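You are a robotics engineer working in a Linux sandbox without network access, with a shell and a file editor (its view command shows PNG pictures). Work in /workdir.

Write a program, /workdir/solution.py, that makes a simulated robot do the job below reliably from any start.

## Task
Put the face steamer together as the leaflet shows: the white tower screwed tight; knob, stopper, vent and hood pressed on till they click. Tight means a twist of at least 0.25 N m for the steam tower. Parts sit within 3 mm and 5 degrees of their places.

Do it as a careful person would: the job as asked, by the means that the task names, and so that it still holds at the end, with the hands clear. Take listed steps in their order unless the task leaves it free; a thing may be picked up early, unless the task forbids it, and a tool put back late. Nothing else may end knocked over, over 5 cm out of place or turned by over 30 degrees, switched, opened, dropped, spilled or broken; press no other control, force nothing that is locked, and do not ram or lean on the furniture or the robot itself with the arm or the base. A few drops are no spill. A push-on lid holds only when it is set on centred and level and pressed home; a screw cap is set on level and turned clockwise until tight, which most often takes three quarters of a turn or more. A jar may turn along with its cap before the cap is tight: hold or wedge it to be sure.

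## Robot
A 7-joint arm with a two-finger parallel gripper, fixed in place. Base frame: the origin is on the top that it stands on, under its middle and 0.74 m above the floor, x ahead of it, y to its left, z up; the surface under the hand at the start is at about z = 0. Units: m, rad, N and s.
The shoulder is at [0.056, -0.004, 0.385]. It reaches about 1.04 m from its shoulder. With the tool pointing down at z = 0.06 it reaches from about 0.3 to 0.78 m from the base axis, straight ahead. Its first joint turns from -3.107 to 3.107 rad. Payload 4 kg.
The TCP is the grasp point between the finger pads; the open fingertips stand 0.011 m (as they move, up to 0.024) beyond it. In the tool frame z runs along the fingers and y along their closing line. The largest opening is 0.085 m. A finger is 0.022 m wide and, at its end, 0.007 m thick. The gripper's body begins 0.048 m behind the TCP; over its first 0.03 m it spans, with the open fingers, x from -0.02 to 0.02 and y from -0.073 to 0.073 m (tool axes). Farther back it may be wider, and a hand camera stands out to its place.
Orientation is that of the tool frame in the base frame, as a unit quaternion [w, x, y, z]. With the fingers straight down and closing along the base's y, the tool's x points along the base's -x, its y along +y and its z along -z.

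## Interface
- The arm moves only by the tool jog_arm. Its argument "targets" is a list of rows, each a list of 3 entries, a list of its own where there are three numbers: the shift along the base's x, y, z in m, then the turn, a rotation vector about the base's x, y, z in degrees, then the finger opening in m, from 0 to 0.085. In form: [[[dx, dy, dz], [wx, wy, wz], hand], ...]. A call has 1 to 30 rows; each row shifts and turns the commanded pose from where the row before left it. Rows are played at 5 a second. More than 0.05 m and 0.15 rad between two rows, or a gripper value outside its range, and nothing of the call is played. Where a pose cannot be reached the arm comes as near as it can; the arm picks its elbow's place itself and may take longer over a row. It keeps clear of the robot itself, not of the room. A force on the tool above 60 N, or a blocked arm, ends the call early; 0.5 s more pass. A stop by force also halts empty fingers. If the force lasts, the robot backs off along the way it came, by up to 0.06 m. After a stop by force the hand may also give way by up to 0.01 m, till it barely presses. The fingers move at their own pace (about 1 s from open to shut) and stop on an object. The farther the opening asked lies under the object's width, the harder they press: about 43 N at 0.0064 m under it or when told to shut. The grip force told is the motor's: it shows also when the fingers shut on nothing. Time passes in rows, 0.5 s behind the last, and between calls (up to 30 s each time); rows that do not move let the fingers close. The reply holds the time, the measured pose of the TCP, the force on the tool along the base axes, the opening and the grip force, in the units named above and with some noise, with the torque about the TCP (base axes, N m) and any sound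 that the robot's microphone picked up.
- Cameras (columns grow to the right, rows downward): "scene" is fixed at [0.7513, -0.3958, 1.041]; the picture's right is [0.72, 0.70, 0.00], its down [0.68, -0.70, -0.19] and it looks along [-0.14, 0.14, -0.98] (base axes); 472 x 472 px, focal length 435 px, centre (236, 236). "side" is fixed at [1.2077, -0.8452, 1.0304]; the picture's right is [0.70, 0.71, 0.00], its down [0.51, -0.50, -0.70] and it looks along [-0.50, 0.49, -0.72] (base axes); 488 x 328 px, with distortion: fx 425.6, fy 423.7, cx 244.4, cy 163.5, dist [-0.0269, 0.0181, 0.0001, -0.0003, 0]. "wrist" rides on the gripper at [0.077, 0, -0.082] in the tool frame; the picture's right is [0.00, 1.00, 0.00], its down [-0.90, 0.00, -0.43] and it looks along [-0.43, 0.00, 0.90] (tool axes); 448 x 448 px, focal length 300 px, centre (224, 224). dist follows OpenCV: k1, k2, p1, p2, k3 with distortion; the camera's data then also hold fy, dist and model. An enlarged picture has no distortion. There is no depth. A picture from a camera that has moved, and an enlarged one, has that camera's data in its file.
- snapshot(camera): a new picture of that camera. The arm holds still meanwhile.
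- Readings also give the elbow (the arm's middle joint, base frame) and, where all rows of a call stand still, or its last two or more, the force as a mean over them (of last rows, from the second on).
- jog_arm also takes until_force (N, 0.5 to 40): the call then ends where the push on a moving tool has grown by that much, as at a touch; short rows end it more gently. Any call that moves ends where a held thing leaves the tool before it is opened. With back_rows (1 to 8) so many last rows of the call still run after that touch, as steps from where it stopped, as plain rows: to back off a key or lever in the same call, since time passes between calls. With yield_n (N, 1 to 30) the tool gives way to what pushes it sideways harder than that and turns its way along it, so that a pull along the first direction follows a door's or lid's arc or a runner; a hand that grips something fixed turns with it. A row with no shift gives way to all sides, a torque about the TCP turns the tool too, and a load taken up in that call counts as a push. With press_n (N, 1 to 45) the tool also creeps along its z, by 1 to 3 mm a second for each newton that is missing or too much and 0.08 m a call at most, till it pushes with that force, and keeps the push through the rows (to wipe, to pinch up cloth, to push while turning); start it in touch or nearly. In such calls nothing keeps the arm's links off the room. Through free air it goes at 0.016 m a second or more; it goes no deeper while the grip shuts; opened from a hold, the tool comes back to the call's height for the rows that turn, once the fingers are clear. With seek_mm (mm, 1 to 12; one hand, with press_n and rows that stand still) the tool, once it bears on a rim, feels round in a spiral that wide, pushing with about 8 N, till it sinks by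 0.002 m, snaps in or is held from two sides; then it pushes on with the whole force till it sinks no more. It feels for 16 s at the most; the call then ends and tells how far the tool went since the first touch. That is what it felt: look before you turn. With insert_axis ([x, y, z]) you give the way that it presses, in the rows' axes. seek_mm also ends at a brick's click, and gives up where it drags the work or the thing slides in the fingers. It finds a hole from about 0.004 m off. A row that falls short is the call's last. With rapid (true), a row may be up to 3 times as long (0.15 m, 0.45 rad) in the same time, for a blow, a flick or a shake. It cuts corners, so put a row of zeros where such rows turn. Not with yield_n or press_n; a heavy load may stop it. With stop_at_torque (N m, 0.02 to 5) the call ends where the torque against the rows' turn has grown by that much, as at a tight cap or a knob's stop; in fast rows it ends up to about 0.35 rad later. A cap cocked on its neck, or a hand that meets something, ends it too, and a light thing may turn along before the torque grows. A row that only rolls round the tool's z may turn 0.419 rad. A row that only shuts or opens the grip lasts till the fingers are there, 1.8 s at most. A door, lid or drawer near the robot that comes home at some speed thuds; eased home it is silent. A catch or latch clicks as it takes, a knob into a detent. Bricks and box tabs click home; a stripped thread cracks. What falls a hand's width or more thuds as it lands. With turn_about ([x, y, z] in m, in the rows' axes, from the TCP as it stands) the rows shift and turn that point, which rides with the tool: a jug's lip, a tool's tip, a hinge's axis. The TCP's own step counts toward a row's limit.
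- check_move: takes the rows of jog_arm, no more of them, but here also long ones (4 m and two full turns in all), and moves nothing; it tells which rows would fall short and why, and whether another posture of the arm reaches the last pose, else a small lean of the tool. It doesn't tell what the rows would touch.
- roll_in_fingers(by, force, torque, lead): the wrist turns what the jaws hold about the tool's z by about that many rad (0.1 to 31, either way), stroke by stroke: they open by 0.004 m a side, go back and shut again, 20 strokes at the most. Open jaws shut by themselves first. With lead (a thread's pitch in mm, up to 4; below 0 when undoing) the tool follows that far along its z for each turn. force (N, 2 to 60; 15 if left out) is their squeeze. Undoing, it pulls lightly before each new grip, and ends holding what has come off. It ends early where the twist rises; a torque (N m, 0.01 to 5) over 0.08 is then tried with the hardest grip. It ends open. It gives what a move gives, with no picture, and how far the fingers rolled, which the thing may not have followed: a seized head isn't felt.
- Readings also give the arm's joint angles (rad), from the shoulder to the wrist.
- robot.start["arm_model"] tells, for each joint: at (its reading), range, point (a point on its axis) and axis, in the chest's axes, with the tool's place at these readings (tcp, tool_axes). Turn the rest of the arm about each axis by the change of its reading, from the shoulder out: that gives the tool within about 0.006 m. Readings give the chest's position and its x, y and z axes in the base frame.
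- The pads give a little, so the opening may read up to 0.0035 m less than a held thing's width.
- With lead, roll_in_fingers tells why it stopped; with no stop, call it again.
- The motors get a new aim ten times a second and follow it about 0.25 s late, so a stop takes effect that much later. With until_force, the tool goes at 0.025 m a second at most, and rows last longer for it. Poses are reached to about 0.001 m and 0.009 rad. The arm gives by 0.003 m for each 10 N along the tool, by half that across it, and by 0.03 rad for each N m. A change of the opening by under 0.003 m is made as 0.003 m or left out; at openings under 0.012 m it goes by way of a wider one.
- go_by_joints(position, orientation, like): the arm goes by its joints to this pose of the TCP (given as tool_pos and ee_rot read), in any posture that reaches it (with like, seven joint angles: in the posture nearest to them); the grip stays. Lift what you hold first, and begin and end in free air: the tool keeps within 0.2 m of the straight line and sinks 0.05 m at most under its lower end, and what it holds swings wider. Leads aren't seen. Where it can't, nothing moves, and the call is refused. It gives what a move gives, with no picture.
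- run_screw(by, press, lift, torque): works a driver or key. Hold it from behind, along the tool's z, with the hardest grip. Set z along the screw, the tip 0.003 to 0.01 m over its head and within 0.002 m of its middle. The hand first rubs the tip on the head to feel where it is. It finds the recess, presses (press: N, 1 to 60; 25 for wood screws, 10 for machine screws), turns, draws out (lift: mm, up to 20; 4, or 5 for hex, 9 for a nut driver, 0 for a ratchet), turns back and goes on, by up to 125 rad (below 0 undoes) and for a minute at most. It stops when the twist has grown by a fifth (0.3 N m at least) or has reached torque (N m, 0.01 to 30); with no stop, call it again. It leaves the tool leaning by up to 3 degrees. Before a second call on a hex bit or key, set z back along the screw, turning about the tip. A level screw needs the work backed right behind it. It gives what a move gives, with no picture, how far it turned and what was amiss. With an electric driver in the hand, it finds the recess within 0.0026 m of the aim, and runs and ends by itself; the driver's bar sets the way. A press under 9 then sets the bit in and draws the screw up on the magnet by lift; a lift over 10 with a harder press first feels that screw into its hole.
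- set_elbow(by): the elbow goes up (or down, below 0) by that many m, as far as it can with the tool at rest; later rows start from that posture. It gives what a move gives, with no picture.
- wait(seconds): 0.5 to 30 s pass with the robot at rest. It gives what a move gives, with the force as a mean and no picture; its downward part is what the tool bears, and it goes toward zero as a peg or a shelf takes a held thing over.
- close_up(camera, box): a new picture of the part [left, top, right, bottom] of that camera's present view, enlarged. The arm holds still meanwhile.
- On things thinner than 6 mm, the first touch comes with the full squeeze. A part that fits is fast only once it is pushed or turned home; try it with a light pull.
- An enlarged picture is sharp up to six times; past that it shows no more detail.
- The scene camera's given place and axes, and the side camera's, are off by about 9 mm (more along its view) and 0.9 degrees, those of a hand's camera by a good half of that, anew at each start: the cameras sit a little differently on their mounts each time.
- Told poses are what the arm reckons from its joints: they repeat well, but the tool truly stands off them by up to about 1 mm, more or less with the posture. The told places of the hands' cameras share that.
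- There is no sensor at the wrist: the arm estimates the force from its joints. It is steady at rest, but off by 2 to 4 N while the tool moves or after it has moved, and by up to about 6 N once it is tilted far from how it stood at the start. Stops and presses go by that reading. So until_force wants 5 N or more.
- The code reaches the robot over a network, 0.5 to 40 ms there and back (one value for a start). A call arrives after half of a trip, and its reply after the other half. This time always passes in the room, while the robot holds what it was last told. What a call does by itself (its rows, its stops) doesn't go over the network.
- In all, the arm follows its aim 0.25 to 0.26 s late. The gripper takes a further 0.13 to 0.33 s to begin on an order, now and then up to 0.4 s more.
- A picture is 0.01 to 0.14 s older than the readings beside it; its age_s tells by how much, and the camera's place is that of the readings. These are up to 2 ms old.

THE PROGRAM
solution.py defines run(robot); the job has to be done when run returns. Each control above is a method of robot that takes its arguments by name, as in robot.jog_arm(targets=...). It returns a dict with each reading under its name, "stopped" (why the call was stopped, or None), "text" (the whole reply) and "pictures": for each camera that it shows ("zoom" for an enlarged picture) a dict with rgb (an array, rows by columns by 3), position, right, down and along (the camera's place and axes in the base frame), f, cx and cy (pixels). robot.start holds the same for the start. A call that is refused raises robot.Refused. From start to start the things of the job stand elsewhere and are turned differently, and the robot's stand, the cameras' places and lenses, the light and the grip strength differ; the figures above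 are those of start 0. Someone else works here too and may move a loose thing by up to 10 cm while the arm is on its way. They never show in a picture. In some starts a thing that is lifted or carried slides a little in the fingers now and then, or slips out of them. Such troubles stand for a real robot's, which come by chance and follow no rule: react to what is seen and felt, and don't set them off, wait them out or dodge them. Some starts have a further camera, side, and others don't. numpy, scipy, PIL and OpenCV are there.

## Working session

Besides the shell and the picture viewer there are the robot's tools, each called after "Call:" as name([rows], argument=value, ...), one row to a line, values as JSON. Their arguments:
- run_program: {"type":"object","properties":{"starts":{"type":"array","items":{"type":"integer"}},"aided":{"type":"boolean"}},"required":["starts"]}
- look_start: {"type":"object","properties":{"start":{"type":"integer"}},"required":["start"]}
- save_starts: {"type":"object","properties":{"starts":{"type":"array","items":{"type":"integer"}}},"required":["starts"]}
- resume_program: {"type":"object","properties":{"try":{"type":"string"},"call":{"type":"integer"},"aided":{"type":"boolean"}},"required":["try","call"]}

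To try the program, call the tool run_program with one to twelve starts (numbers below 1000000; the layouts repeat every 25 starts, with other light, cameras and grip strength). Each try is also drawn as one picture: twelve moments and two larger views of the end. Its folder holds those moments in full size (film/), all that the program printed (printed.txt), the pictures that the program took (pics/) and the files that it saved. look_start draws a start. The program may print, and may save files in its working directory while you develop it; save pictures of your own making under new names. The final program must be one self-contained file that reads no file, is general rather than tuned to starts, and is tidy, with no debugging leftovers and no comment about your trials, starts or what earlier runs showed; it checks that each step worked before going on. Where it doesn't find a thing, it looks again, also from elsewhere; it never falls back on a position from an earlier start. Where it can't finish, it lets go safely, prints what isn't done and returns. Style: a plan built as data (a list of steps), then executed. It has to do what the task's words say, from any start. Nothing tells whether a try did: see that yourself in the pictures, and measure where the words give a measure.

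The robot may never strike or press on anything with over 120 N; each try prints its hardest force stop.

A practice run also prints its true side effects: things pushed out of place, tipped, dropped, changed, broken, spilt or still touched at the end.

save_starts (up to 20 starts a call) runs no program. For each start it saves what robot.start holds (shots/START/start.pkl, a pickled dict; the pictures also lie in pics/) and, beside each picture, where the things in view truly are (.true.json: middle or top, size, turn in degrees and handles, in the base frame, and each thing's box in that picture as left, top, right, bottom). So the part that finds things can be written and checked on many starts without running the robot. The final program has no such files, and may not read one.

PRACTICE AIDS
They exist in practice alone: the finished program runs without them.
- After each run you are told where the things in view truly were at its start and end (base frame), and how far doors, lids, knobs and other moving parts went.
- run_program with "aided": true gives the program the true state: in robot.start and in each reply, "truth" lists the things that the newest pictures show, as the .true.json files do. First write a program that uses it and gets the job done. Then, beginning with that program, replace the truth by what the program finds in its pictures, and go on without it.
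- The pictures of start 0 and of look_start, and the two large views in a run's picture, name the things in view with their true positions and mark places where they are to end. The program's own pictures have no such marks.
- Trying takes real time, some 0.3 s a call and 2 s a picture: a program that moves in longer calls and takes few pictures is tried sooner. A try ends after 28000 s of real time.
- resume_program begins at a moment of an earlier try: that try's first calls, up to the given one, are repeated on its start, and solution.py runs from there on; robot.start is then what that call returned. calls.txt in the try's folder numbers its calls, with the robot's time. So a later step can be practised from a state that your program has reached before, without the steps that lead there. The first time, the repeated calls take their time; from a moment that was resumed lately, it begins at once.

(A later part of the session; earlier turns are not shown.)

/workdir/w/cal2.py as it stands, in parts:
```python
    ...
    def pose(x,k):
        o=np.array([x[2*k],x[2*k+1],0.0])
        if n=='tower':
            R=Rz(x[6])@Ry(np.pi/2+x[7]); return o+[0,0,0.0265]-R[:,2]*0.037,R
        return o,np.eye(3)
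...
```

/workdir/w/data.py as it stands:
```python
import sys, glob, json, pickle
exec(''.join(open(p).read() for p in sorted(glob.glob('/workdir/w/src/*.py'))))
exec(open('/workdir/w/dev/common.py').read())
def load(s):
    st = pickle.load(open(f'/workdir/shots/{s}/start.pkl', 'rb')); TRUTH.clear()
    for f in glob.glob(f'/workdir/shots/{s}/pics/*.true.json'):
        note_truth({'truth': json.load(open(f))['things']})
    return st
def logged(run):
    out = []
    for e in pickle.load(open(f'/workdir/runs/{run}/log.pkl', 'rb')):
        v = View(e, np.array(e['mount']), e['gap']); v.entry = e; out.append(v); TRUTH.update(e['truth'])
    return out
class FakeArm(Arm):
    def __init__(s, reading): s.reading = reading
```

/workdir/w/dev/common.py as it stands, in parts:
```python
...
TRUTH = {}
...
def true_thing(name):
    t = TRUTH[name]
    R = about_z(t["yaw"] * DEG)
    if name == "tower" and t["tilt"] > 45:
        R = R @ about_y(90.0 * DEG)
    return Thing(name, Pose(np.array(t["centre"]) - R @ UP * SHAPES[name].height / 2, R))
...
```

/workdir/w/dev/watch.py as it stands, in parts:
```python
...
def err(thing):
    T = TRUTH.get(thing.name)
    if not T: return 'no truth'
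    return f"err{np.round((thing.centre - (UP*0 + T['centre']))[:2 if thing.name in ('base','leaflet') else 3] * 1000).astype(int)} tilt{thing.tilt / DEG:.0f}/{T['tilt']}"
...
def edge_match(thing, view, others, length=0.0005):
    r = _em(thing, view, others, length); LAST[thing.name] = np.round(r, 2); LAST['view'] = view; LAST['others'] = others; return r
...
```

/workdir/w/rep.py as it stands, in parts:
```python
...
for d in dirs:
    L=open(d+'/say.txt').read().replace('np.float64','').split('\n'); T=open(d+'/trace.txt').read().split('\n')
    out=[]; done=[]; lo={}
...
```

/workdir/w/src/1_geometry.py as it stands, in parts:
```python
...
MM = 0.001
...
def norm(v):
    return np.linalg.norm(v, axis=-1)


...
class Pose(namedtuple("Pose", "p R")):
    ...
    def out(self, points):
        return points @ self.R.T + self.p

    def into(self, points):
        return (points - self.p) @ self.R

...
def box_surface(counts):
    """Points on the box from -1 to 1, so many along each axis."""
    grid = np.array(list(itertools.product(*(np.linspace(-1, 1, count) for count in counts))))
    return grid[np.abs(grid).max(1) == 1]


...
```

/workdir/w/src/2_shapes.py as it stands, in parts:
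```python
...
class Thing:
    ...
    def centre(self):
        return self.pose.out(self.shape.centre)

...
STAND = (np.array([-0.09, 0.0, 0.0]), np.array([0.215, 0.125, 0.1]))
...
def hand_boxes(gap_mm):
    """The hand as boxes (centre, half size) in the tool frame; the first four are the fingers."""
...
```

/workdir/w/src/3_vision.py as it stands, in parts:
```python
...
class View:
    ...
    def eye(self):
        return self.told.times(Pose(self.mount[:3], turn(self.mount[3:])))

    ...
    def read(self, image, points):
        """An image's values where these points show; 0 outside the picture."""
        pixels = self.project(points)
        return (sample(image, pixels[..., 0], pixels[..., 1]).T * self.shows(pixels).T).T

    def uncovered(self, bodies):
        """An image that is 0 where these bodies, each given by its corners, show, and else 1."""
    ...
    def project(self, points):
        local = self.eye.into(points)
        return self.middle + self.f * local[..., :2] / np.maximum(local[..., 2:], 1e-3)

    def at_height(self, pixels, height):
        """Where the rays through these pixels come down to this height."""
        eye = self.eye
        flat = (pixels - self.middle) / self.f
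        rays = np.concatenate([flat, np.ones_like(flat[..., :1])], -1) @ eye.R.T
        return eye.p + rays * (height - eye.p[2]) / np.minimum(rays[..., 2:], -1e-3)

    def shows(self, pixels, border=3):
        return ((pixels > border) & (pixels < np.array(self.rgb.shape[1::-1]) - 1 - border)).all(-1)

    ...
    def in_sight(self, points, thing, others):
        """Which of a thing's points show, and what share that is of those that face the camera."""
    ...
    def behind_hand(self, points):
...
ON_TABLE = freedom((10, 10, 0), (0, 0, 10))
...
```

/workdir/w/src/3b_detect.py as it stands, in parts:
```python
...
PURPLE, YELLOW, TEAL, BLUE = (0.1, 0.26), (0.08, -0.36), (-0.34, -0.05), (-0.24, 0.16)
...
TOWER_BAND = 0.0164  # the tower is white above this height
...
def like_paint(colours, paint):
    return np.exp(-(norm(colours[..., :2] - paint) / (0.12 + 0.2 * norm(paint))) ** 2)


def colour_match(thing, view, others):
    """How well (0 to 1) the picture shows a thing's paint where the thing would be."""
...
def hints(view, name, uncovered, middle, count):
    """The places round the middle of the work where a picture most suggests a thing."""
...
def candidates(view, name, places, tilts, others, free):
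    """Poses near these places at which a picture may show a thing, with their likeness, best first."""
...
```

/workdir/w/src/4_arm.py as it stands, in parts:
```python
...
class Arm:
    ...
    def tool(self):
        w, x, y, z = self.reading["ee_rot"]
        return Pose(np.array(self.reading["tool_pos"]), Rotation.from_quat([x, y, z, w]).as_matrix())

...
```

```bash
cd /workdir; sed -n '/DONE cup/,$p' runs/031_start10/say.txt | sed 's/np.float64//g' | cut -c1-170 | head -50; awk '$1>=366 && $1<=400' runs/031_start10/trace.txt | cut -c1-200
```

```text
[367] DONE cup 491.9 cpu 61
[367] PICK wick cost 0.30 lean 0 tool 0 [ 0.454 -0.278  0.051] [ 0.   0.  51.2] 0.043
[371] sight wick [0.89 1.  ] err[1 1 0] tilt0/0 gap 0.0427 0.1
[373] sight wick [0.84 1.  ] err[1 0 0] tilt0/0 gap 0.0427 0.1
[377] BACK OFF the fingers did not close on it as they should
[378] visit [ 0.45 -0.28  0.  ] True ['wick']
[381] confirm wick True [0.92 1.  ] err[0 0 0] tilt0/0
[381] PICK wick cost 0.30 lean 0 tool 0 [ 0.454 -0.278  0.051] [ 0.   0.  51.2] 0.043
[385] sight wick [0.91 1.  ] err[1 0 0] tilt0/0 gap 0.0427 0.0
[387] sight wick [0.87 1.  ] err[0 0 0] tilt0/0 gap 0.0427 0.1
[391] BACK OFF the fingers did not close on it as they should
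[392] visit [ 0.45 -0.28  0.  ] True ['wick']
[395] confirm wick True [0.92 1.  ] err[0 1 0] tilt0/0
[395] PICK wick cost 0.30 lean 0 tool 0 [ 0.454 -0.277  0.051] [ 0.   0.  51.2] 0.043
[399] sight wick [0.91 1.  ] err[1 1 0] tilt0/0 gap 0.0437 0.0
[401] sight wick [0.86 1.  ] err[1 0 0] tilt0/0 gap 0.0437 0.1
[406] BACK OFF the fingers did not close on it as they should
[407] visit [ 0.45 -0.28  0.  ] True ['wick']
[410] confirm wick True [0.91 1.  ] err[0 0 0] tilt0/0
[410] PICK wick cost 0.30 lean 0 tool 0 [ 0.455 -0.277  0.051] [ 0.   0.  51.2] 0.043
[414] sight wick [0.91 1.  ] err[0 0 0] tilt0/0 gap 0.0427 0.0
[416] sight wick [0.85 1.  ] err[0 0 0] tilt0/0 gap 0.0427 0.2
[421] BACK OFF the fingers did not close on it as they should
[422] visit [ 0.46 -0.28  0.  ] True ['wick']
[425] confirm wick True [0.94 1.  ] err[0 1 0] tilt0/0
[425] PICK wick cost 0.30 lean 0 tool 0 [ 0.455 -0.276  0.051] [ 0.   0.  51.2] 0.043
[429] sight wick [0.92 1.  ] err[1 1 0] tilt0/0 gap 0.0427 0.0
[431] sight wick [0.84 1.  ] err[1 1 0] tilt0/0 gap 0.0427 0.0
[436] BACK OFF the fingers did not close on it as they should
[437] visit [ 0.46 -0.28  0.  ] True ['wick']
[440] confirm wick True [0.93 1.  ] err[0 1 0] tilt0/0
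[440] PICK wick cost 0.30 lean 0 tool 0 [ 0.456 -0.275  0.051] [ 0.   0.  51.2] 0.043
[444] sight wick [0.92 1.  ] err[1 1 0] tilt0/0 gap 0.0427 0.0
[446] sight wick [0.85 1.  ] err[1 0 0] tilt0/0 gap 0.0427 0.1
[452] sight wick [0.51 0.57] err[ 0 -1  0] tilt0/0 gap 0.0213 3.4
[452] in hand wick [-0.4  0.  50.2] [-2.1  0.   2.5]
[456] hold wick [0.48 0.55] 0.55 slid [0. 0. 0.] [0. 0. 0.] err[0 0 0] tilt1/1 foot 155.6 [0.155, 0.192] 0.0213 3.8
[460] put down [ 0.49  -0.21   0.087]
[460] PICK wick cost 0.30 lean 0 tool 0 [ 0.49  -0.21   0.051] [ 0.   0.  51.2] 0.043
[464] sight wick [0.92 1.  ] err[1 0 0] tilt0/0 gap 0.0437 0.1
[466] sight wick [0.86 1.  ] err[1 0 0] tilt0/0 gap 0.0437 0.1
[470] sight wick [0.51 0.57] err[1 0 0] tilt0/0 gap 0.0206 4.2
[470] in hand wick [ 0.3  0.1 50.5] [-2.8 -0.   3.3]
[474] hold wick [0.46 0.57] 0.55 slid [0. 0. 0.] [0. 0. 0.] err[1 0 0] tilt0/0 foot 157.2 [0.157, 0.193] 0.0206 4.3
[478] put down [ 0.468 -0.102  0.087]
[478] PICK wick cost 0.30 lean 0 tool 0 [ 0.468 -0.102  0.051] [ 0.   0.  51.2] 0.043
[482] sight wick [0.92 1.  ] err[1 0 0] tilt0/0 gap 0.0437 0.0
[484] sight wick [0.86 1.  ] err[1 0 0] tilt0/0 gap 0.0437 0.0
[488] BACK OFF the fingers did not close on it as they should
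[489] visit [ 0.47 -0.1   0.  ] True ['wick']
366 close_up    {'camera': 'wrist'} | tNone p0 FNone MNone gNone None q0 
367 close_up    {'camera': 'wrist'} | tNone p0 FNone MNone gNone None q0 
368 jog_arm 9 [ 145.5 -176.9   -8.7] 0.043  | t496.8 p[ 454.7 -278.   178.8] F[1.2, 0.7, -1.0] M[-0.24, 0.42, 0.18] g0.0427 0.1 q[-0.55  0.67  0.1   1.7  -0.08  0.77  0.17] []
369 snapshot    {'camera': 'wrist'} | tNone p0 FNone MNone gNone None q0 
370 jog_arm 8 [ -0.4  -0.7 -92.5] 0.043 {'until_force': 9} | t501.4 p[ 453.1 -277.9   85.6] F[-0.6, -1.2, 1.2] M[0.09, 0.03, 0.1] g0.0427 0.1 q[-0.57  0.85  0.08  1.74 -0.1   0.55  0.19] []
371 close_up    {'camera': 'wrist'} | tNone p0 FNone MNone gNone None q0 
372 jog_arm 3 [  0.1   0.3 -35. ] 0.043 {'until_force': 9} | t503.5 p[ 453.4 -277.9   50.5] F[1.2, -1.4, 0.4] M[0.23, 0.43, 0.23] g0.0427 0.1 q[-0.57  0.92  0.07  1.74 -0.11  0.48  0.19] []
373 close_up    {'camera': 'wrist'} | tNone p0 FNone MNone gNone None q0 
374 jog_arm 1 [0. 0. 0.] 0.029  | t505.2 p[ 453.3 -277.8   50.6] F[0.8, -1.1, 0.2] M[0.22, 0.38, 0.23] g0.0287 0.1 q[-0.57  0.92  0.07  1.74 -0.11  0.48  0.19] ['mean force: [1.08, -1.27, 0.35]']
375 jog_arm 1 [0. 0. 0.] 0.02  | t506.3 p[ 453.8 -278.2   51.1] F[1.7, -1.2, 1.0] M[0.22, 0.5, 0.23] g0.0196 6.3 q[-0.57  0.92  0.07  1.74 -0.11  0.48  0.19] ['mean force: [1.35, -1.29, 0.76]']
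376 jog_arm 2 [0. 0. 0.] 0.02  | t507.3 p[ 453.8 -278.2   51.1] F[1.8, -1.3, 1.0] M[0.24, 0.49, 0.24] g0.0196 6.9 q[-0.57  0.92  0.07  1.74 -0.11  0.48  0.19] ['mean force: [1.71, -1.18, 1.0]']
377 jog_arm 1 [0. 0. 0.] 0.043  | t508.6 p[ 453.7 -278.2   51.1] F[1.4, -1.3, 0.3] M[0.21, 0.51, 0.25] g0.0427 0.1 q[-0.57  0.92  0.07  1.74 -0.11  0.48  0.19] ['mean force: [1.48, -1.34, 0.41]']
378 jog_arm 7 [  0.    0.  127.5] 0.043  | t510.5 p[ 453.5 -277.8  178.5] F[1.6, 0.6, -0.2] M[-0.33, 0.49, 0.05] g0.0427 0.1 q[-0.55  0.67  0.1   1.71 -0.08  0.76  0.17] []
379 jog_arm 4 [ 38.8 -27.9   1.1] 0.043  | t511.9 p[ 492.4 -306.3  178.8] F[0.2, -2.4, -0.7] M[0.22, 0.42, 0.02] g0.0427 0.0 q[-0.55  0.75  0.12  1.52 -0.11  0.87  0.1 ] []
380 snapshot    {'camera': 'wrist'} | tNone p0 FNone MNone gNone None q0 
381 close_up    {'camera': 'wrist'} | tNone p0 FNone MNone gNone None q0 
382 jog_arm 4 [-38.5  28.5  -1.1] 0.043  | t515.3 p[ 453.8 -277.7  178.4] F[1.4, -1.2, 1.1] M[0.09, 0.32, 0.06] g0.0427 0.0 q[-0.55  0.67  0.1   1.7  -0.09  0.76  0.17] []
383 snapshot    {'camera': 'wrist'} | tNone p0 FNone MNone gNone None q0 
384 jog_arm 8 [  0.3  -0.3 -92.5] 0.043 {'until_force': 9} | t520.0 p[ 453.8 -277.4   85.1] F[1.4, -0.4, 0.0] M[-0.22, 0.51, 0.1] g0.0427 0.0 q[-0.57  0.85  0.08  1.74 -0.11  0.55  0.19] []
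385 close_up    {'camera': 'wrist'} | tNone p0 FNone MNone gNone None q0 
386 jog_arm 3 [ -0.1  -0.  -35. ] 0.043 {'until_force': 9} | t522.0 p[ 453.8 -277.9   50.4] F[2.0, -0.6, -0.1] M[-0.02, 0.57, 0.1] g0.0427 0.1 q[-0.57  0.92  0.07  1.74 -0.11  0.48  0.19] []
387 close_up    {'camera': 'wrist'} | tNone p0 FNone MNone gNone None q0 
388 jog_arm 1 [0. 0. 0.] 0.029  | t523.3 p[ 453.9 -277.7   50.3] F[1.5, -1.0, 0.4] M[0.16, 0.45, 0.07] g0.0287 0.0 q[-0.57  0.92  0.07  1.74 -0.11  0.48  0.19] ['mean force: [1.72, -0.93, 0.2]']
389 jog_arm 1 [0. 0. 0.] 0.02  | t524.4 p[ 454.  -277.8   50.8] F[1.8, -1.2, 1.9] M[0.15, 0.52, 0.11] g0.0192 7.9 q[-0.57  0.92  0.07  1.74 -0.11  0.48  0.19] ['mean force: [1.67, -1.08, 0.96]']
390 jog_arm 2 [0. 0. 0.] 0.02  | t525.3 p[ 454.  -277.8   50.8] F[2.0, -1.5, 2.1] M[0.13, 0.53, 0.09] g0.0192 7.8 q[-0.57  0.92  0.07  1.74 -0.11  0.48  0.19] ['mean force: [1.89, -1.41, 1.9]']
391 jog_arm 1 [0. 0. 0.] 0.043  | t526.7 p[ 453.7 -277.5   50.6] F[1.8, -1.1, 0.5] M[0.16, 0.53, 0.09] g0.0437 0.1 q[-0.57  0.92  0.07  1.74 -0.11  0.48  0.19] ['mean force: [1.86, -1.14, 0.79]']
392 jog_arm 7 [  0.    0.  127.5] 0.043  | t528.6 p[ 454.  -277.5  177.9] F[-0.3, -1.3, 0.2] M[0.03, -0.01, -0.01] g0.0437 0.0 q[-0.55  0.67  0.1   1.7  -0.09  0.76  0.17] []
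393 jog_arm 4 [ 38.8 -27.4   1.1] 0.043  | t530.0 p[ 492.8 -305.1  178.5] F[-0.5, -2.0, 1.3] M[0.11, 0.19, 0.17] g0.0437 0.2 q[-0.54  0.76  0.13  1.52 -0.11  0.87  0.09] []
394 snapshot    {'camera': 'wrist'} | tNone p0 FNone MNone gNone None q0 
395 close_up    {'camera': 'wrist'} | tNone p0 FNone MNone gNone None q0 
396 jog_arm 4 [-39.   27.9  -1.1] 0.043  | t533.5 p[ 453.2 -277.1  177.9] F[2.4, 0.2, -0.6] M[-0.19, 0.62, 0.13] g0.0437 0.0 q[-0.55  0.67  0.1   1.7  -0.09  0.77  0.17] []
397 snapshot    {'camera': 'wrist'} | tNone p0 FNone MNone gNone None q0 
398 jog_arm 8 [  0.1   0.1 -92.5] 0.043 {'until_force': 9} | t538.2 p[ 453.5 -277.    84.8] F[0.8, 0.1, 0.3] M[-0.12, 0.42, 0.14] g0.0437 0.0 q[-0.57  0.85  0.08  1.74 -0.11  0.55  0.19] []
399 close_up    {'camera': 'wrist'} | tNone p0 FNone MNone gNone None q0 
400 jog_arm 3 [  0.6  -0.1 -35. ] 0.043 {'until_force': 9} | t540.3 p[ 454.7 -277.6   49.6] F[0.6, -0.9, 0.1] M[0.04, 0.24, -0.03] g0.0437 0.1 q[-0.57  0.92  0.07  1.74 -0.12  0.48  0.19] []
```

```bash
cd /workdir; sed -n '/DONE seal/,/DONE tower/p' runs/031_start3/say.txt | sed 's/np.float64//g' | cut -c1-150 | head -70; ls runs/031_start3/*.jpg | sed -n '1,200p' | xargs -n1 basename | tr '\n' ' ' | cut -c1-2500
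```

```text
[200] DONE seal 240.8 cpu 37
[201] PICK tower cost 0.99 lean 72 tool 18 [-0.02  -0.427  0.036] [-9.5  0.  44.7] 0.0716
[206] sight tower [0.65 1.  ] err[0 0 0] tilt90/91 gap 0.0716 0.0
[208] sight tower [0.61 0.94] err[0 0 0] tilt90/91 gap 0.0716 0.3
[212] sight tower [0.66 0.95] err[0 0 0] tilt90/91 gap 0.0528 49.7
[212] in hand tower [-39.8  -0.   22. ] [-0.4  0.   0.5]
[219] hold tower [0.64 0.94] 0.72 slid [-0.2  0.   0.8] [-0.  -0.7  0. ] err[ 1 -1  0] tilt1/1 foot 105.5 [0.105, 0.181] 0.0528 49.6
[223] put down [ 0.404 -0.552  0.084]
[223] PICK tower cost 0.03 lean 0 tool 0 [ 0.41  -0.561  0.052] [ 0.  0. 52.] 0.0716
[226] track fails tower [0.71 1.  ] err[ 1 -1  0] tilt0/0
[228] sight tower [0.72 1.  ] err[0 0 0] tilt0/0 gap 0.0716 0.1
[230] sight tower [0.68 0.88] err[0 0 0] tilt0/0 gap 0.0716 0.0
[235] sight tower [0.7  0.83] err[0 0 0] tilt0/0 gap 0.0524 49.5
[235] in hand tower [ 0.5  0.4 52.4] [ 0.2 -0.   0. ]
[238] track fails wick [0.3 1. ] err[0 0 0] tilt0/0
[239] hold tower [0.56 0.83] 0.7 slid [1.3 0.  0.4] [ 0.   0.7 -0. ] err[ 0  0 -1] tilt1/0 foot 106.2 [0.107, 0.181] 0.0524 49.0
[241] BACK OFF the base is no longer where it was
[242] visit [ 0.19 -0.48  0.  ] True ['base', 'tower', 'wick']
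[244] track fails cup [0.23 0.91] err[-1  1  0] tilt0/0
[245] confirm cup False [0.2 1. ] err[-75 -73   0] tilt0/0
[246] confirm cup False [0.17 1.  ] err[-25 -63   0] tilt0/0
[247] visit [-0.11 -0.72  0.03] True ['base', 'cup', 'tower', 'wick']
[251] confirm cup False [0.17 1.  ] err[-319 -297    0] tilt0/0
[252] confirm cup False [0.15 1.  ] err[-271 -310    0] tilt0/0
[253] visit [-0.04 -0.47  0.03] True ['base', 'cup', 'tower', 'wick']
[256] confirm cup False [0.2 1. ] err[-195  -46    0] tilt0/0
[257] confirm cup False [0.49 0.57] err[  -8 -111    0] tilt0/0
[257] visit [ 0.22 -0.3   0.  ] True ['base', 'cup', 'tower', 'wick']
[260] confirm base True [0.55 0.63] err[-56  14] tilt0/0
[261] confirm cup False [0.22 1.  ] err[-18 110   0] tilt0/0
[263] track fails base [0.22 0.99] err[-56  14] tilt0/0
[264] confirm base True [0.53 0.96] err[1 0] tilt0/0
[265] confirm cup False [0.19 1.  ] err[-61   4   0] tilt0/0
[266] confirm cup False [0.16 1.  ] err[-96  -4   0] tilt0/0
[266] BACK OFF the base has been moved
[270] hold tower [0.6  0.81] 0.7 slid [-0.6 -0.  -1.2] [-0.  -0.7  0. ] err[ 0 -1  1] tilt1/1 foot 107.6 [0.107, 0.181] 0.0524 48.5
[272] BACK OFF the base is no longer where it was
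[273] visit [ 0.19 -0.48  0.  ] True ['base', 'cup', 'tower', 'wick']
[276] confirm base False [0.32 0.96] err[0 0] tilt0/0
[277] visit [-0.11 -0.72  0.03] True ['base', 'cup', 'tower', 'wick']
[281] visit [-0.02 -0.47  0.03] True ['base', 'cup', 'tower', 'wick']
[284] confirm base False [0.22 0.77] err[-230  113] tilt0/0
[285] confirm cup False [0.43 1.  ] err[  -8 -111    0] tilt0/0
[286] confirm cup False [0.22 1.  ] err[-171  -41    0] tilt0/0
[286] visit [ 0.22 -0.3   0.  ] True ['base', 'cup', 'tower', 'wick']
[289] confirm base True [0.54 0.63] err[-56  14] tilt0/0
[291] track fails base [0.17 0.99] err[-56  14] tilt0/0
[292] confirm base False [0.3 0.8] err[  0 -53] tilt0/0
[292] BACK OFF the base has been moved
[293] visit [ 0.13 -0.46  0.  ] True ['base', 'cup', 'tower', 'wick']
[296] confirm cup False [0.2 1. ] err[-70 -53   0] tilt0/0
[297] confirm cup False [0.2 1. ] err[-123  -55    0] tilt0/0
[298] visit [-0.11 -0.72  0.03] True ['base', 'cup', 'tower', 'wick']
[301] visit [ 0.02 -0.4   0.  ] True ['base', 'cup', 'tower', 'wick']
[304] confirm base False [0.43 0.65] err[-42  74] tilt0/0
[305] confirm cup False [0.32 0.82] err[ -13 -121    0] tilt0/0
[306] confirm cup False [0.17 1.  ] err[-150    7    0] tilt0/0
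[306] visit [ 0.22 -0.6   0.  ] True ['base', 'cup', 'tower', 'wick']
[309] confirm cup False [0.17 1.  ] err[   9 -185    0] tilt0/0
[310] confirm cup False [0.18 1.  ] err[ -36 -196    0] tilt0/0
[310] visit [ 0.12 -0.3   0.  ] True ['base', 'cup', 'tower', 'wick']
[313] confirm cup True [0.72 1.  ] err[0 0 0] tilt0/0
[313] visit [ 0.32 -0.4   0.  ] True ['base', 'tower', 'wick']
[315] track fails cup [0.26 1.  ] err[0 0 0] tilt0/0
[316] confirm base True [0.76 0.59] err[ 1 -1] tilt0/0
[317] confirm cup False [0.19 1.  ] err[74 13  0] tilt0/0
[320] hold tower [0.52 0.8 ] 0.7 slid [0. 0. 0.] [0. 0. 0.] err[-1  0  1] tilt0/0 foot 106.7 [0.106, 0.18] 0.0524 49.1
[322] BACK OFF the base is no longer where it was
[323] visit [ 0.19 -0.48  0.  ] True ['base', 'cup', 'tower', 'wick']
[326] confirm cup False [0.17 0.49] err[18 21  0] tilt0/0
0005_confirm_base.jpg 0034_confirm_hood.jpg 0035_confirm_filter.jpg 0036_confirm_filter.jpg 0037_confirm_stopper.jpg 0038_confirm_stopper.jpg 0042_confirm_tank.jpg 0043_confirm_vent.jpg 0044_confirm_cup.jpg 0045_confirm_cup.jpg 0046_confirm_stopper.jpg 0050_confirm_tower.jpg 0051_confirm_seal.jpg 0052_confirm_wick.jpg 0053_confirm_knob.jpg 0054_confirm_filter.jpg 0055_confirm_cup.jpg 0056_confirm_cup.jpg 0060_confirm_cup.jpg 0065_sight_knob.jpg 0067_sight_knob.jpg 0073_sight_knob.jpg 0077_hold_knob.jpg 0079_seat_knob.jpg 0084_hold_knob.jpg 0090_seat_knob.jpg 0091_on_knob.jpg 0100_seat_knob.jpg 0101_on_knob.jpg 0105_sight_filter.jpg 0107_sight_filter.jpg 0111_sight_filter.jpg 0115_hold_filter.jpg 0117_seat_filter.jpg 0123_hold_filter.jpg 0129_seat_filter.jpg 0130_on_filter.jpg 0142_seat_filter.jpg 0143_on_filter.jpg 0147_sight_seal.jpg 0149_sight_seal.jpg 0154_sight_seal.jpg 0158_hold_seal.jpg 0160_seat_seal.jpg 0164_hold_seal.jpg 0170_seat_seal.jpg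 0171_on_seal.jpg 0199_seat_seal.jpg 0200_on_seal.jpg 0206_sight_tower.jpg 0208_sight_tower.jpg 0212_sight_tower.jpg 0219_hold_tower.jpg 0228_sight_tower.jpg 0230_sight_tower.jpg 0235_sight_tower.jpg 0239_hold_tower.jpg 0245_confirm_cup.jpg 0246_confirm_cup.jpg 0251_confirm_cup.jpg 0252_confirm_cup.jpg 0256_confirm_cup.jpg 0257_confirm_cup.jpg 0260_confirm_base.jpg 0261_confirm_cup.jpg 0264_confirm_base.jpg 0265_confirm_cup.jpg 0266_confirm_cup.jpg 0270_hold_tower.jpg 0276_confirm_base.jpg 0284_confirm_base.jpg 0285_confirm_cup.jpg 0286_confirm_cup.jpg 0289_confirm_base.jpg 0292_confirm_base.jpg 0296_confirm_cup.jpg 0297_confirm_cup.jpg 0304_confirm_base.jpg 0305_confirm_cup.jpg 0306_confirm_cup.jpg 0309_confirm_cup.jpg 0310_confirm_cup.jpg 0313_confirm_cup.jpg 0316_confirm_base.jpg 0317_confirm_cup.jpg 0320_hold_tower.jpg 0326_confirm_cup.jpg 0334_confirm_cup.jpg 0335_confirm_cup.jpg 0338_confirm_base.jpg 0344_confirm_base.jpg 0348_confirm_cup.jpg 0349_confirm_cup.jpg 0353_confirm_cup.jpg 0354_confirm_cup.jpg 0357_confirm_base.jpg 0358_confirm_cup.jpg 0363_confirm_cup.jpg 0421_confirm_base.jpg 0422_confirm_wick.jpg 0426_hold_tower.jpg 0428_seat_tower.jpg 0433_hold_tower.jpg 0438_confirm_wick.jpg 0439_seat_tower.jpg 0440_on_tower.jpg 0451_seat_tower.jpg 0463_seat_tower.jpg 0475_seat_tower.jpg 0487_seat_tower.jpg 0499_seat_tower.jpg 0515_seat_tower.jpg 0516_on_tower.jpg 0520_sight_cup.jpg 0522_sight_cup.jpg 0528_sight_cup.jpg 0532_hold_cup.jpg 0534_seat_cup.jpg 0538_hold_cup.jpg 0542_seat_cup.jpg 0543_on_cup.jpg 0
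```

```bash
cd /workdir; cat > w/t.py <<'EOF'
exec(open('/workdir/w/data.py').read())
V=logged('031_start3')
ims=[]
for n in (225,226,238,241,244,315):
    for v in V:
        if v.entry['n']==n:
            print(n, v.rgb.shape)
            ims.append(cv2.resize(v.rgb,(448,448)))
            if n==226:
                TRUTH.clear(); TRUTH.update(v.entry['truth']); t=true_thing('tower')
                skin=t.shape.skin[::1+len(t.shape.skin)//200]; pts=t.pose.out(skin); seen,_=v.in_sight(pts,t,[])
                for zone in (skin[:,2]>TOWER_BAND, skin[:,2]<=TOWER_BAND):
                    print((seen&zone).sum(), v.read(v.colours,pts[seen&zone]).round(2)[:12])
while len(ims)<6: ims.append(0*ims[0])
cv2.imwrite('w/a.png',np.vstack([np.hstack(ims[:3]),np.hstack(ims[3:6])])[...,::-1])
EOF
python3 w/t.py
```

```text
226 (448, 448, 3)
56 [[ 0.02  0.06 -0.07]
 [ 0.01  0.01 -0.25]
 [ 0.01  0.01 -0.11]
 [ 0.01 -0.   -0.14]
 [ 0.01  0.03  0.02]
 [ 0.   -0.   -0.17]
 [ 0.01  0.01 -0.07]
 [ 0.01 -0.01 -0.1 ]
 [ 0.    0.02  0.14]
 [ 0.01 -0.   -0.11]
 [ 0.01  0.   -0.07]
 [ 0.   -0.02 -0.08]]
13 [[-0.01 -0.   -1.13]
 [ 0.02  0.08 -0.33]
 [ 0.03  0.07 -0.73]
 [ 0.04  0.1  -0.42]
 [ 0.03  0.08 -0.39]
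 [ 0.02  0.09 -0.35]
 [ 0.04  0.11 -0.61]
 [ 0.03  0.08 -0.39]
 [ 0.02  0.04 -0.31]
 [-0.01  0.   -0.95]
 [ 0.    0.04 -1.  ]
 [ 0.    0.01 -1.06]]
238 (448, 448, 3)
241 (448, 448, 3)
244 (448, 448, 3)
315 (448, 448, 3)
```

View /workdir/w/a.png

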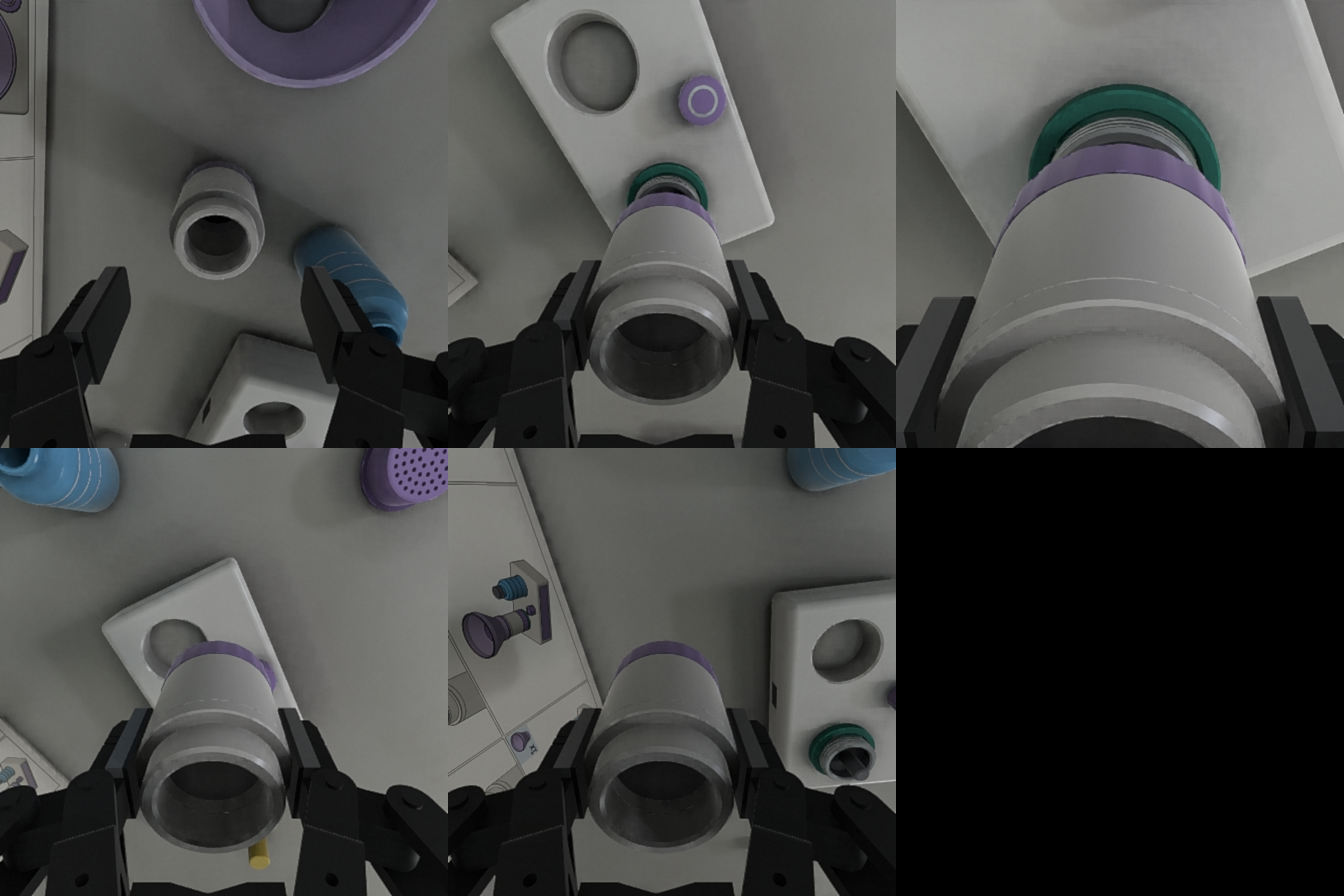

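```bash
cd /workdir; sed -n '1,/surveyed/p' runs/031_start5/say.txt | sed 's/np.float64//g' | cut -c1-110 | grep -v "confirm.*False" | head -60; sed -n '/DONE seal/,/DONE tower/p' runs/031_start5/say.txt | sed 's/np.float64//g' | cut -c1-150 | head -70
```

```text
[10] confirm base True [0.7  0.99] err[4 0] tilt0/0
[14] leaflet no truth [19.  3. -1.] 
[27] mount [-0.5  5.6 -8.3 -7.2  7.4  0.9] [0.78 1.  ] err[0 0] tilt0/0
[28] visit [0.71 0.36 0.03] True ['cup', 'filter', 'hood', 'knob', 'seal', 'stopper', 'tank', 'tower', 'vent',
[32] confirm hood True [0.66 1.  ] err[ 0 -1  0] tilt0/0
[33] confirm knob True [0.85 0.63] err[0 0 0] tilt0/0
[35] confirm stopper True [0.74 1.  ] err[0 0 0] tilt0/0
[36] visit [0.44 0.12 0.05] True ['cup', 'filter', 'seal', 'tank', 'tower', 'vent', 'wick']
[39] confirm tank True [0.73 1.  ] err[0 0 0] tilt0/0
[40] confirm vent True [0.75 0.83] err[0 0 0] tilt0/0
[41] confirm filter True [0.73 1.  ] err[-1  0  0] tilt0/0
[44] visit [0.76 0.35 0.04] True ['cup', 'seal', 'tower', 'wick']
[46] visit [0.86 0.14 0.04] True ['cup', 'seal', 'tower', 'wick']
[49] visit [ 0.67 -0.24  0.04] True ['cup', 'seal', 'tower', 'wick']
[53] visit [ 0.43 -0.25  0.04] True ['cup', 'seal', 'tower', 'wick']
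[56] visit [0.63 0.14 0.04] True ['cup', 'seal', 'tower', 'wick']
[59] visit [0.46 0.12 0.  ] True ['cup', 'seal', 'tower', 'wick']
[62] confirm seal True [0.76 0.91] err[ 0 -1  0] tilt0/0
[63] visit [0.56 0.32 0.  ] True ['cup', 'tower', 'wick']
[66] visit [ 0.56 -0.08  0.  ] True ['cup', 'tower', 'wick']
[69] visit [ 0.76 -0.08  0.  ] True ['cup', 'tower', 'wick']
[71] visit [ 0.36 -0.08  0.  ] True ['cup', 'tower', 'wick']
[73] visit [0.26 0.12 0.  ] True ['cup', 'tower', 'wick']
[77] confirm cup True [0.67 0.95] err[ 0 -1  0] tilt0/0
[77] visit [0.36 0.42 0.  ] True ['tower', 'wick']
[80] confirm wick True [0.84 0.81] err[0 0 0] tilt0/0
[80] visit [0.96 0.02 0.  ] True ['tower']
[83] visit [ 0.26 -0.18  0.  ] True ['tower']
[86] visit [0.16 0.32 0.  ] True ['tower']
[89] visit [0.96 0.32 0.  ] True ['tower']
[92] visit [ 0.56 -0.38  0.  ] True ['tower']
[95] visit [ 0.86 -0.28  0.  ] True ['tower']
[98] visit [0.86 0.52 0.  ] True ['tower']
[101] visit [ 0.76 -0.38  0.  ] True ['tower']
[105] visit [0.36 0.62 0.  ] True ['tower']
[110] visit [0.63 0.14 0.04] True ['tower']
[113] visit [0.75 0.32 0.04] True ['tower']
[116] visit [0.86 0.14 0.04] True ['tower']
[118] visit [ 0.67 -0.24  0.04] True ['tower']
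[121] visit [ 0.19 -0.01  0.04] True ['tower']
[124] visit [0.46 0.12 0.  ] True ['tower']
[127] track fails seal [0.66 1.  ] err[0 0 0] tilt0/0
[127] visit [0.66 0.02 0.  ] True ['seal', 'tower']
[129] visit [0.56 0.32 0.  ] True ['seal', 'tower']
[131] visit [ 0.46 -0.08  0.  ] True ['seal', 'tower']
[135] confirm seal True [0.75 1.  ] err[ 0 -1  0] tilt0/0
[135] visit [0.46 0.42 0.  ] True ['tower']
[138] visit [0.26 0.22 0.  ] True ['tower']
[141] visit [ 0.86 -0.08  0.  ] True ['tower']
[145] visit [ 0.46 -0.28  0.  ] True ['tower']
[148] visit [ 0.26 -0.18  0.  ] True ['tower']
[150] visit [0.26 0.42 0.  ] True ['tower']
[154] visit [0.96 0.32 0.  ] True ['tower']
[157] visit [0.36 0.52 0.  ] True ['tower']
[161] visit [ 0.86 -0.28  0.  ] True ['tower']
[166] visit [1.06 0.12 0.  ] True ['tower']
[169] visit [0.86 0.52 0.  ] True ['tower']
[172] visit [ 0.66 -0.38  0.  ] True ['tower']
[176] visit [0.06 0.22 0.  ] True ['tower']
[180] visit [ 1.06 -0.08  0.  ] True ['tower']
[319] DONE seal 490.0 cpu 88
[320] visit [0.62 0.14 0.04] True ['tower']
[323] visit [ 0.69 -0.23  0.04] True ['tower']
[326] visit [ 0.42 -0.24  0.04] True ['tower']
[328] visit [0.73 0.42 0.04] True ['tower']
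[332] visit [0.46 0.12 0.  ] True ['tower']
[334] visit [0.76 0.12 0.  ] True ['tower']
[336] visit [0.56 0.32 0.  ] True ['tower']
[338] visit [ 0.56 -0.08  0.  ] True ['tower']
[341] visit [0.46 0.32 0.  ] True ['tower']
[344] visit [0.36 0.02 0.  ] True ['tower']
[346] visit [ 0.76 -0.08  0.  ] True ['tower']
[349] visit [0.26 0.12 0.  ] True ['tower']
[352] visit [ 0.26 -0.08  0.  ] True ['tower']
[354] visit [ 0.56 -0.28  0.  ] True ['tower']
[357] visit [0.16 0.12 0.  ] True ['tower']
[360] visit [0.96 0.12 0.  ] True ['tower']
[363] visit [0.26 0.42 0.  ] True ['tower']
[366] visit [0.96 0.32 0.  ] True ['tower']
[369] visit [ 0.96 -0.08  0.  ] True ['tower']
[372] visit [0.36 0.52 0.  ] True ['tower']
[376] visit [ 0.26 -0.28  0.  ] True ['tower']
[380] visit [ 0.86 -0.28  0.  ] True ['tower']
[383] visit [0.16 0.42 0.  ] True ['tower']
[388] confirm tower False [0.15 0.67] err[-15 280   0] tilt90/91
[388] visit [0.86 0.52 0.  ] True ['tower']
[391] visit [0.06 0.32 0.  ] True ['tower']
[396] visit [0.62 0.13 0.04] True ['tower']
[399] visit [0.74 0.31 0.04] True ['tower']
[402] visit [ 0.65 -0.25  0.04] True ['tower']
[405] visit [ 0.42 -0.24  0.04] True ['tower']
[408] visit [0.56 0.02 0.  ] True ['tower']
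[410] visit [0.56 0.32 0.  ] True ['tower']
[412] visit [0.36 0.12 0.  ] True ['tower']
[414] visit [0.76 0.02 0.  ] True ['tower']
[417] visit [ 0.46 -0.08  0.  ] True ['tower']
[420] confirm tower False [0.37 0.53] err[ 284 -204    0] tilt90/91
[420] visit [ 0.66 -0.08  0.  ] True ['tower']
[422] visit [0.46 0.42 0.  ] True ['tower']
[425] visit [ 0.26 -0.08  0.  ] True ['tower']
[428] visit [ 0.86 -0.08  0.  ] True ['tower']
[431] visit [0.16 0.12 0.  ] True ['tower']
[436] confirm tower True [0.73 1.  ] err[-1  1  0] tilt90/91
[437] PICK tower cost 0.85 lean 45 tool 45 [0.211 0.024 0.034] [-7.1  0.  49.9] 0.0716
[442] sight tower [0.66 1.  ] err[-1  0  0] tilt90/91 gap 0.0716 0.1
[444] sight tower [0.52 0.99] err[-2  0  0] tilt90/91 gap 0.0716 0.1
[449] sight tower [0.47 0.99] err[-1  0  0] tilt90/91 gap 0.0529 41.8
[449] in hand tower [-29.3  -0.3  40.6] [0.  0.  1.2]
[454] hold tower [0.44 0.99] 0.64 slid [0. 0. 0.] [0. 0. 0.] err[0 0 0] tilt0/1 foot 107.6 [0.108, 0.183] 0.0529 41.6
[458] put down [0.495 0.252 0.09 ]
[458] PICK tower cost 0.00 lean 0 tool 0 [0.502 0.257 0.052] [ 0.  0. 52.] 0.0716
[460] track fails tower [0.66 1.  ] err[0 1 0] tilt0/0
[460] track fails stopper [0.4  0.51] err[0 0 0] tilt0/0
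[462] sight tower [0.69 1.  ] err[-1  0  0] tilt0/0 gap 0.0721 0.0
[464] sight tower [0.59 0.86] err[-1  0  0] tilt0/0 gap 0.0721 0.0
[468] sight tower [0.66 0.82] err[-1  0  0] tilt0/0 gap 0.0529 41.6
[468] in hand tower [ 0.3 -0.1 51.9] [-0.1 -0.   0.3]
[472] hold tower [0.57 0.82] 0.66 slid [0. 0. 0.] [0. 0. 0.] err[0 0 0] tilt0/0 foot 107.1 [0.107, 0.181] 0.0529 41.7
[474] seat [0.36 0.57] err[0 0] tilt0/0
[477] hold tower [0.61 0.82] 0.66 slid [0. 0. 0.] [0. 0. 0.] err[ 0 -1  0] tilt0/0 foot 65.7 [0.066, 0.14] 0.0529 42.0
[482] seat [0.71 0.55] err[ 0 -1] tilt0/0
[483] on seat tower [0.6  0.37] z 64.4 tilt 0.5 true [0.066, 0.14] 0
[490] twist 24 False [-0.11, -0.08, -0.01] 113.8
[494] seat [0.63 0.62] err[0 0] tilt0/0
[501] twist 24 False [-0.3, 0.11, -0.06] 114.5
[505] seat [0.59 0.62] err[0 0] tilt0/0
[512] twist 24 False [-0.2, 0.13, 0.0] 113.7
[516] seat [0.53 0.62] err[0 0] tilt0/0
[524] twist 24 False [0.33, 0.04, 0.08] 114.5
[528] seat [0.54 0.61] err[0 0] tilt0/0
```

```bash
cd /workdir; cat > w/t.py <<'EOF'
exec(open('/workdir/w/data.py').read())
V=logged('031_start5')
T=[v.entry['truth'] for v in V if v.entry['n']==436][0]; TRUTH.update(T); t=true_thing('tower'); print(t.centre)
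ims=[]
for v in V:
    if v.entry['n']>437: break
    px=v.project(t.centre)
    if v.shows(px,10) and v.eye.into(t.centre)[2]>0.05 and (v.f<310 or v.gap is None):
        hid = v.gap is not None and v.behind_hand(t.centre[None])[0]
        print(v.entry['n'], px.round(), hid, v.gap is None, norm(v.eye.p-t.centre).round(2))
        if not hid:
            im=v.rgb.copy(); cv2.circle(im,tuple(px.astype(int).tolist()),50,(255,0,0),1); cv2.putText(im,str(v.entry['n']),(5,30),0,1,(255,0,0),2); ims.append(cv2.resize(im,(360,360)))
ims=ims[:12]
while len(ims)<12: ims.append(0*ims[0])
cv2.imwrite('w/a.png',np.vstack([np.hstack(ims[i:i+4]) for i in (0,4,8)])[...,::-1])
EOF
python3 w/t.py
```

```text
[0.199 0.021 0.027]
1 [200. 398.] False True 1.03
7 [ 43. 362.] True False 0.53
9 [421. 354.] True False 0.52
14 [200. 398.] False True 1.03
28 [191. 397.] False True 1.03
36 [191. 397.] False True 1.03
38 [238. 376.] True False 0.48
44 [191. 397.] False True 1.03
55 [159. 418.] True False 0.55
56 [191. 397.] False True 1.03
61 [236. 417.] True False 0.47
73 [174. 366.] True False 0.4
75 [273. 315.] False False 0.34
86 [130. 365.] True False 0.4
89 [318. 415.] True False 0.48
110 [191. 397.] False True 1.03
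121 [191. 397.] False True 1.03
124 [198. 196.] False False 0.3
140 [ 39. 304.] True False 0.38
180 [139. 387.] True False 0.43
241 [275. 385.] True False 0.42
252 [277. 400.] True False 0.41
270 [262. 359.] True False 0.31
281 [305. 423.] True False 0.4
293 [281. 424.] True False 0.4
320 [195. 394.] False True 1.03
328 [159. 415.] True False 0.54
332 [195. 394.] False True 1.03
334 [238. 418.] True False 0.47
346 [212. 354.] False False 0.38
352 [272. 316.] False False 0.34
354 [156. 308.] True False 0.34
360 [311. 272.] True False 0.33
380 [128. 417.] True False 0.49
395 [325. 425.] True False 0.51
396 [195. 394.] False True 1.03
408 [195. 394.] False True 1.03
414 [ 25. 261.] False False 0.35
428 [ 91. 217.] False False 0.29
435 [223. 304.] False False 0.36
437 [195. 394.] False True 1.03
```

View /workdir/w/a.png

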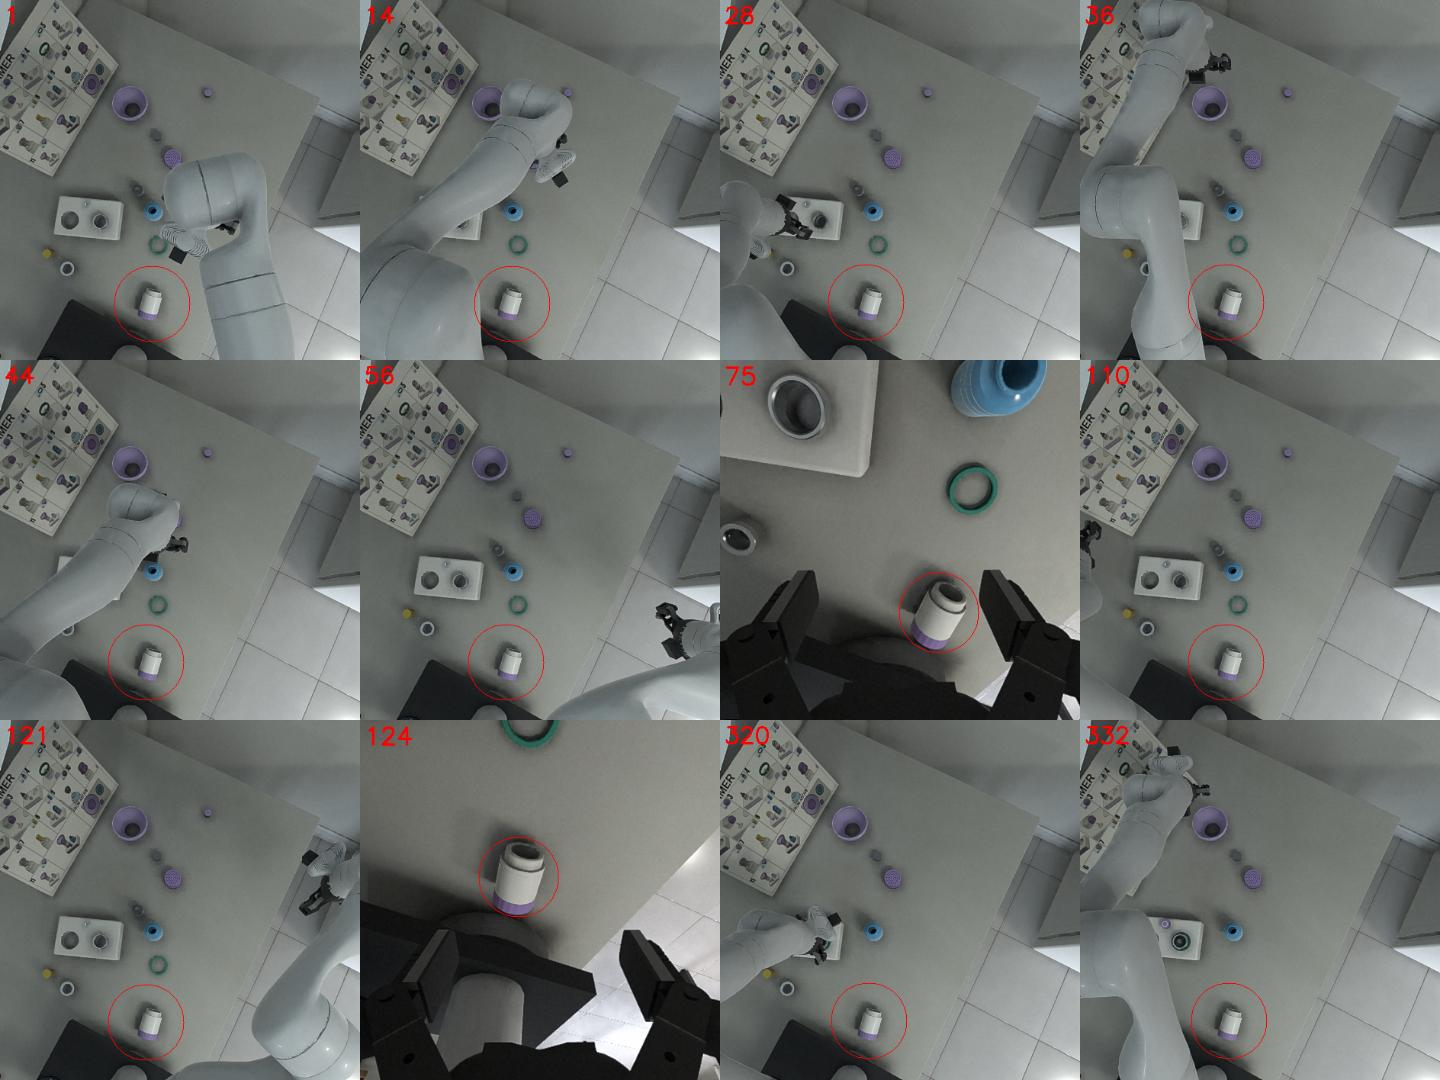

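```bash
cd /workdir; cat > w/t.py <<'EOF'
exec(open('/workdir/w/data.py').read())
V=logged('031_start5')
T=[v.entry['truth'] for v in V if v.entry['n']==436][0]; TRUTH.update(T); t=true_thing('tower'); print(t.centre)
middle=V[0].at_height(V[0].middle,0); print(middle)
ims=[]
for v in V:
    if v.entry['n'] in (124,75,110):
        cube=box_surface((2,2,2))
        bodies=[STAND[0]+(STAND[1]+.003)*cube]
        if v.gap: bodies+=[v.tool.out(c+(h+.003)*cube) for c,h in hand_boxes(round(v.gap/MM))][:9]
        un=v.uncovered(bodies)
        H=hints(v,'tower',un,middle,6); print(v.entry['n'],H.round(3))
        sk=t.pose.out(t.shape.skin[t.shape.skin[:,2]<0.014]); s,_=v.in_sight(sk,t,[]); print(v.read(v.colours,sk[s]).mean(0), edge_match(t,v,[]), colour_match(t,v,[]))
        if v.gap:
            for sc,th in candidates(v,'tower',H[:3],(90,),[],ON_TABLE): print('  ',round(sc,2),err(th))
        ims.append(cv2.resize(np.hstack([v.rgb*(0.5+0.5*un[...,None]), np.repeat(like_paint(v.colours,PURPLE)[...,None],3,2)*255]).astype(np.uint8),(800,400)))
cv2.imwrite('w/a.png',np.vstack(ims)[...,::-1])
EOF
python3 w/t.py
```

```text
[0.199 0.021 0.027]
[0.5624129  0.12031864 0.        ]
75 [[0.333 0.257 0.037]
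 [0.187 0.257 0.037]
 [0.257 0.067 0.037]
 [0.352 0.016 0.037]
 [0.403 0.067 0.037]
 [0.371 0.143 0.037]]
[ 0.10417351  0.24478547 -0.20943107] (np.float64(0.7208353863360074), np.float64(1.0)) 0.8105600621733553Traceback (most recent call last):
  File "/workdir/w/t.py", line 15, in <module>
    for sc,th in candidates(v,'tower',H[:3],(90,),[],ON_TABLE): print('  ',round(sc,2),err(th))
                                                                                       ^^^
NameError: name 'err' is not defined
```

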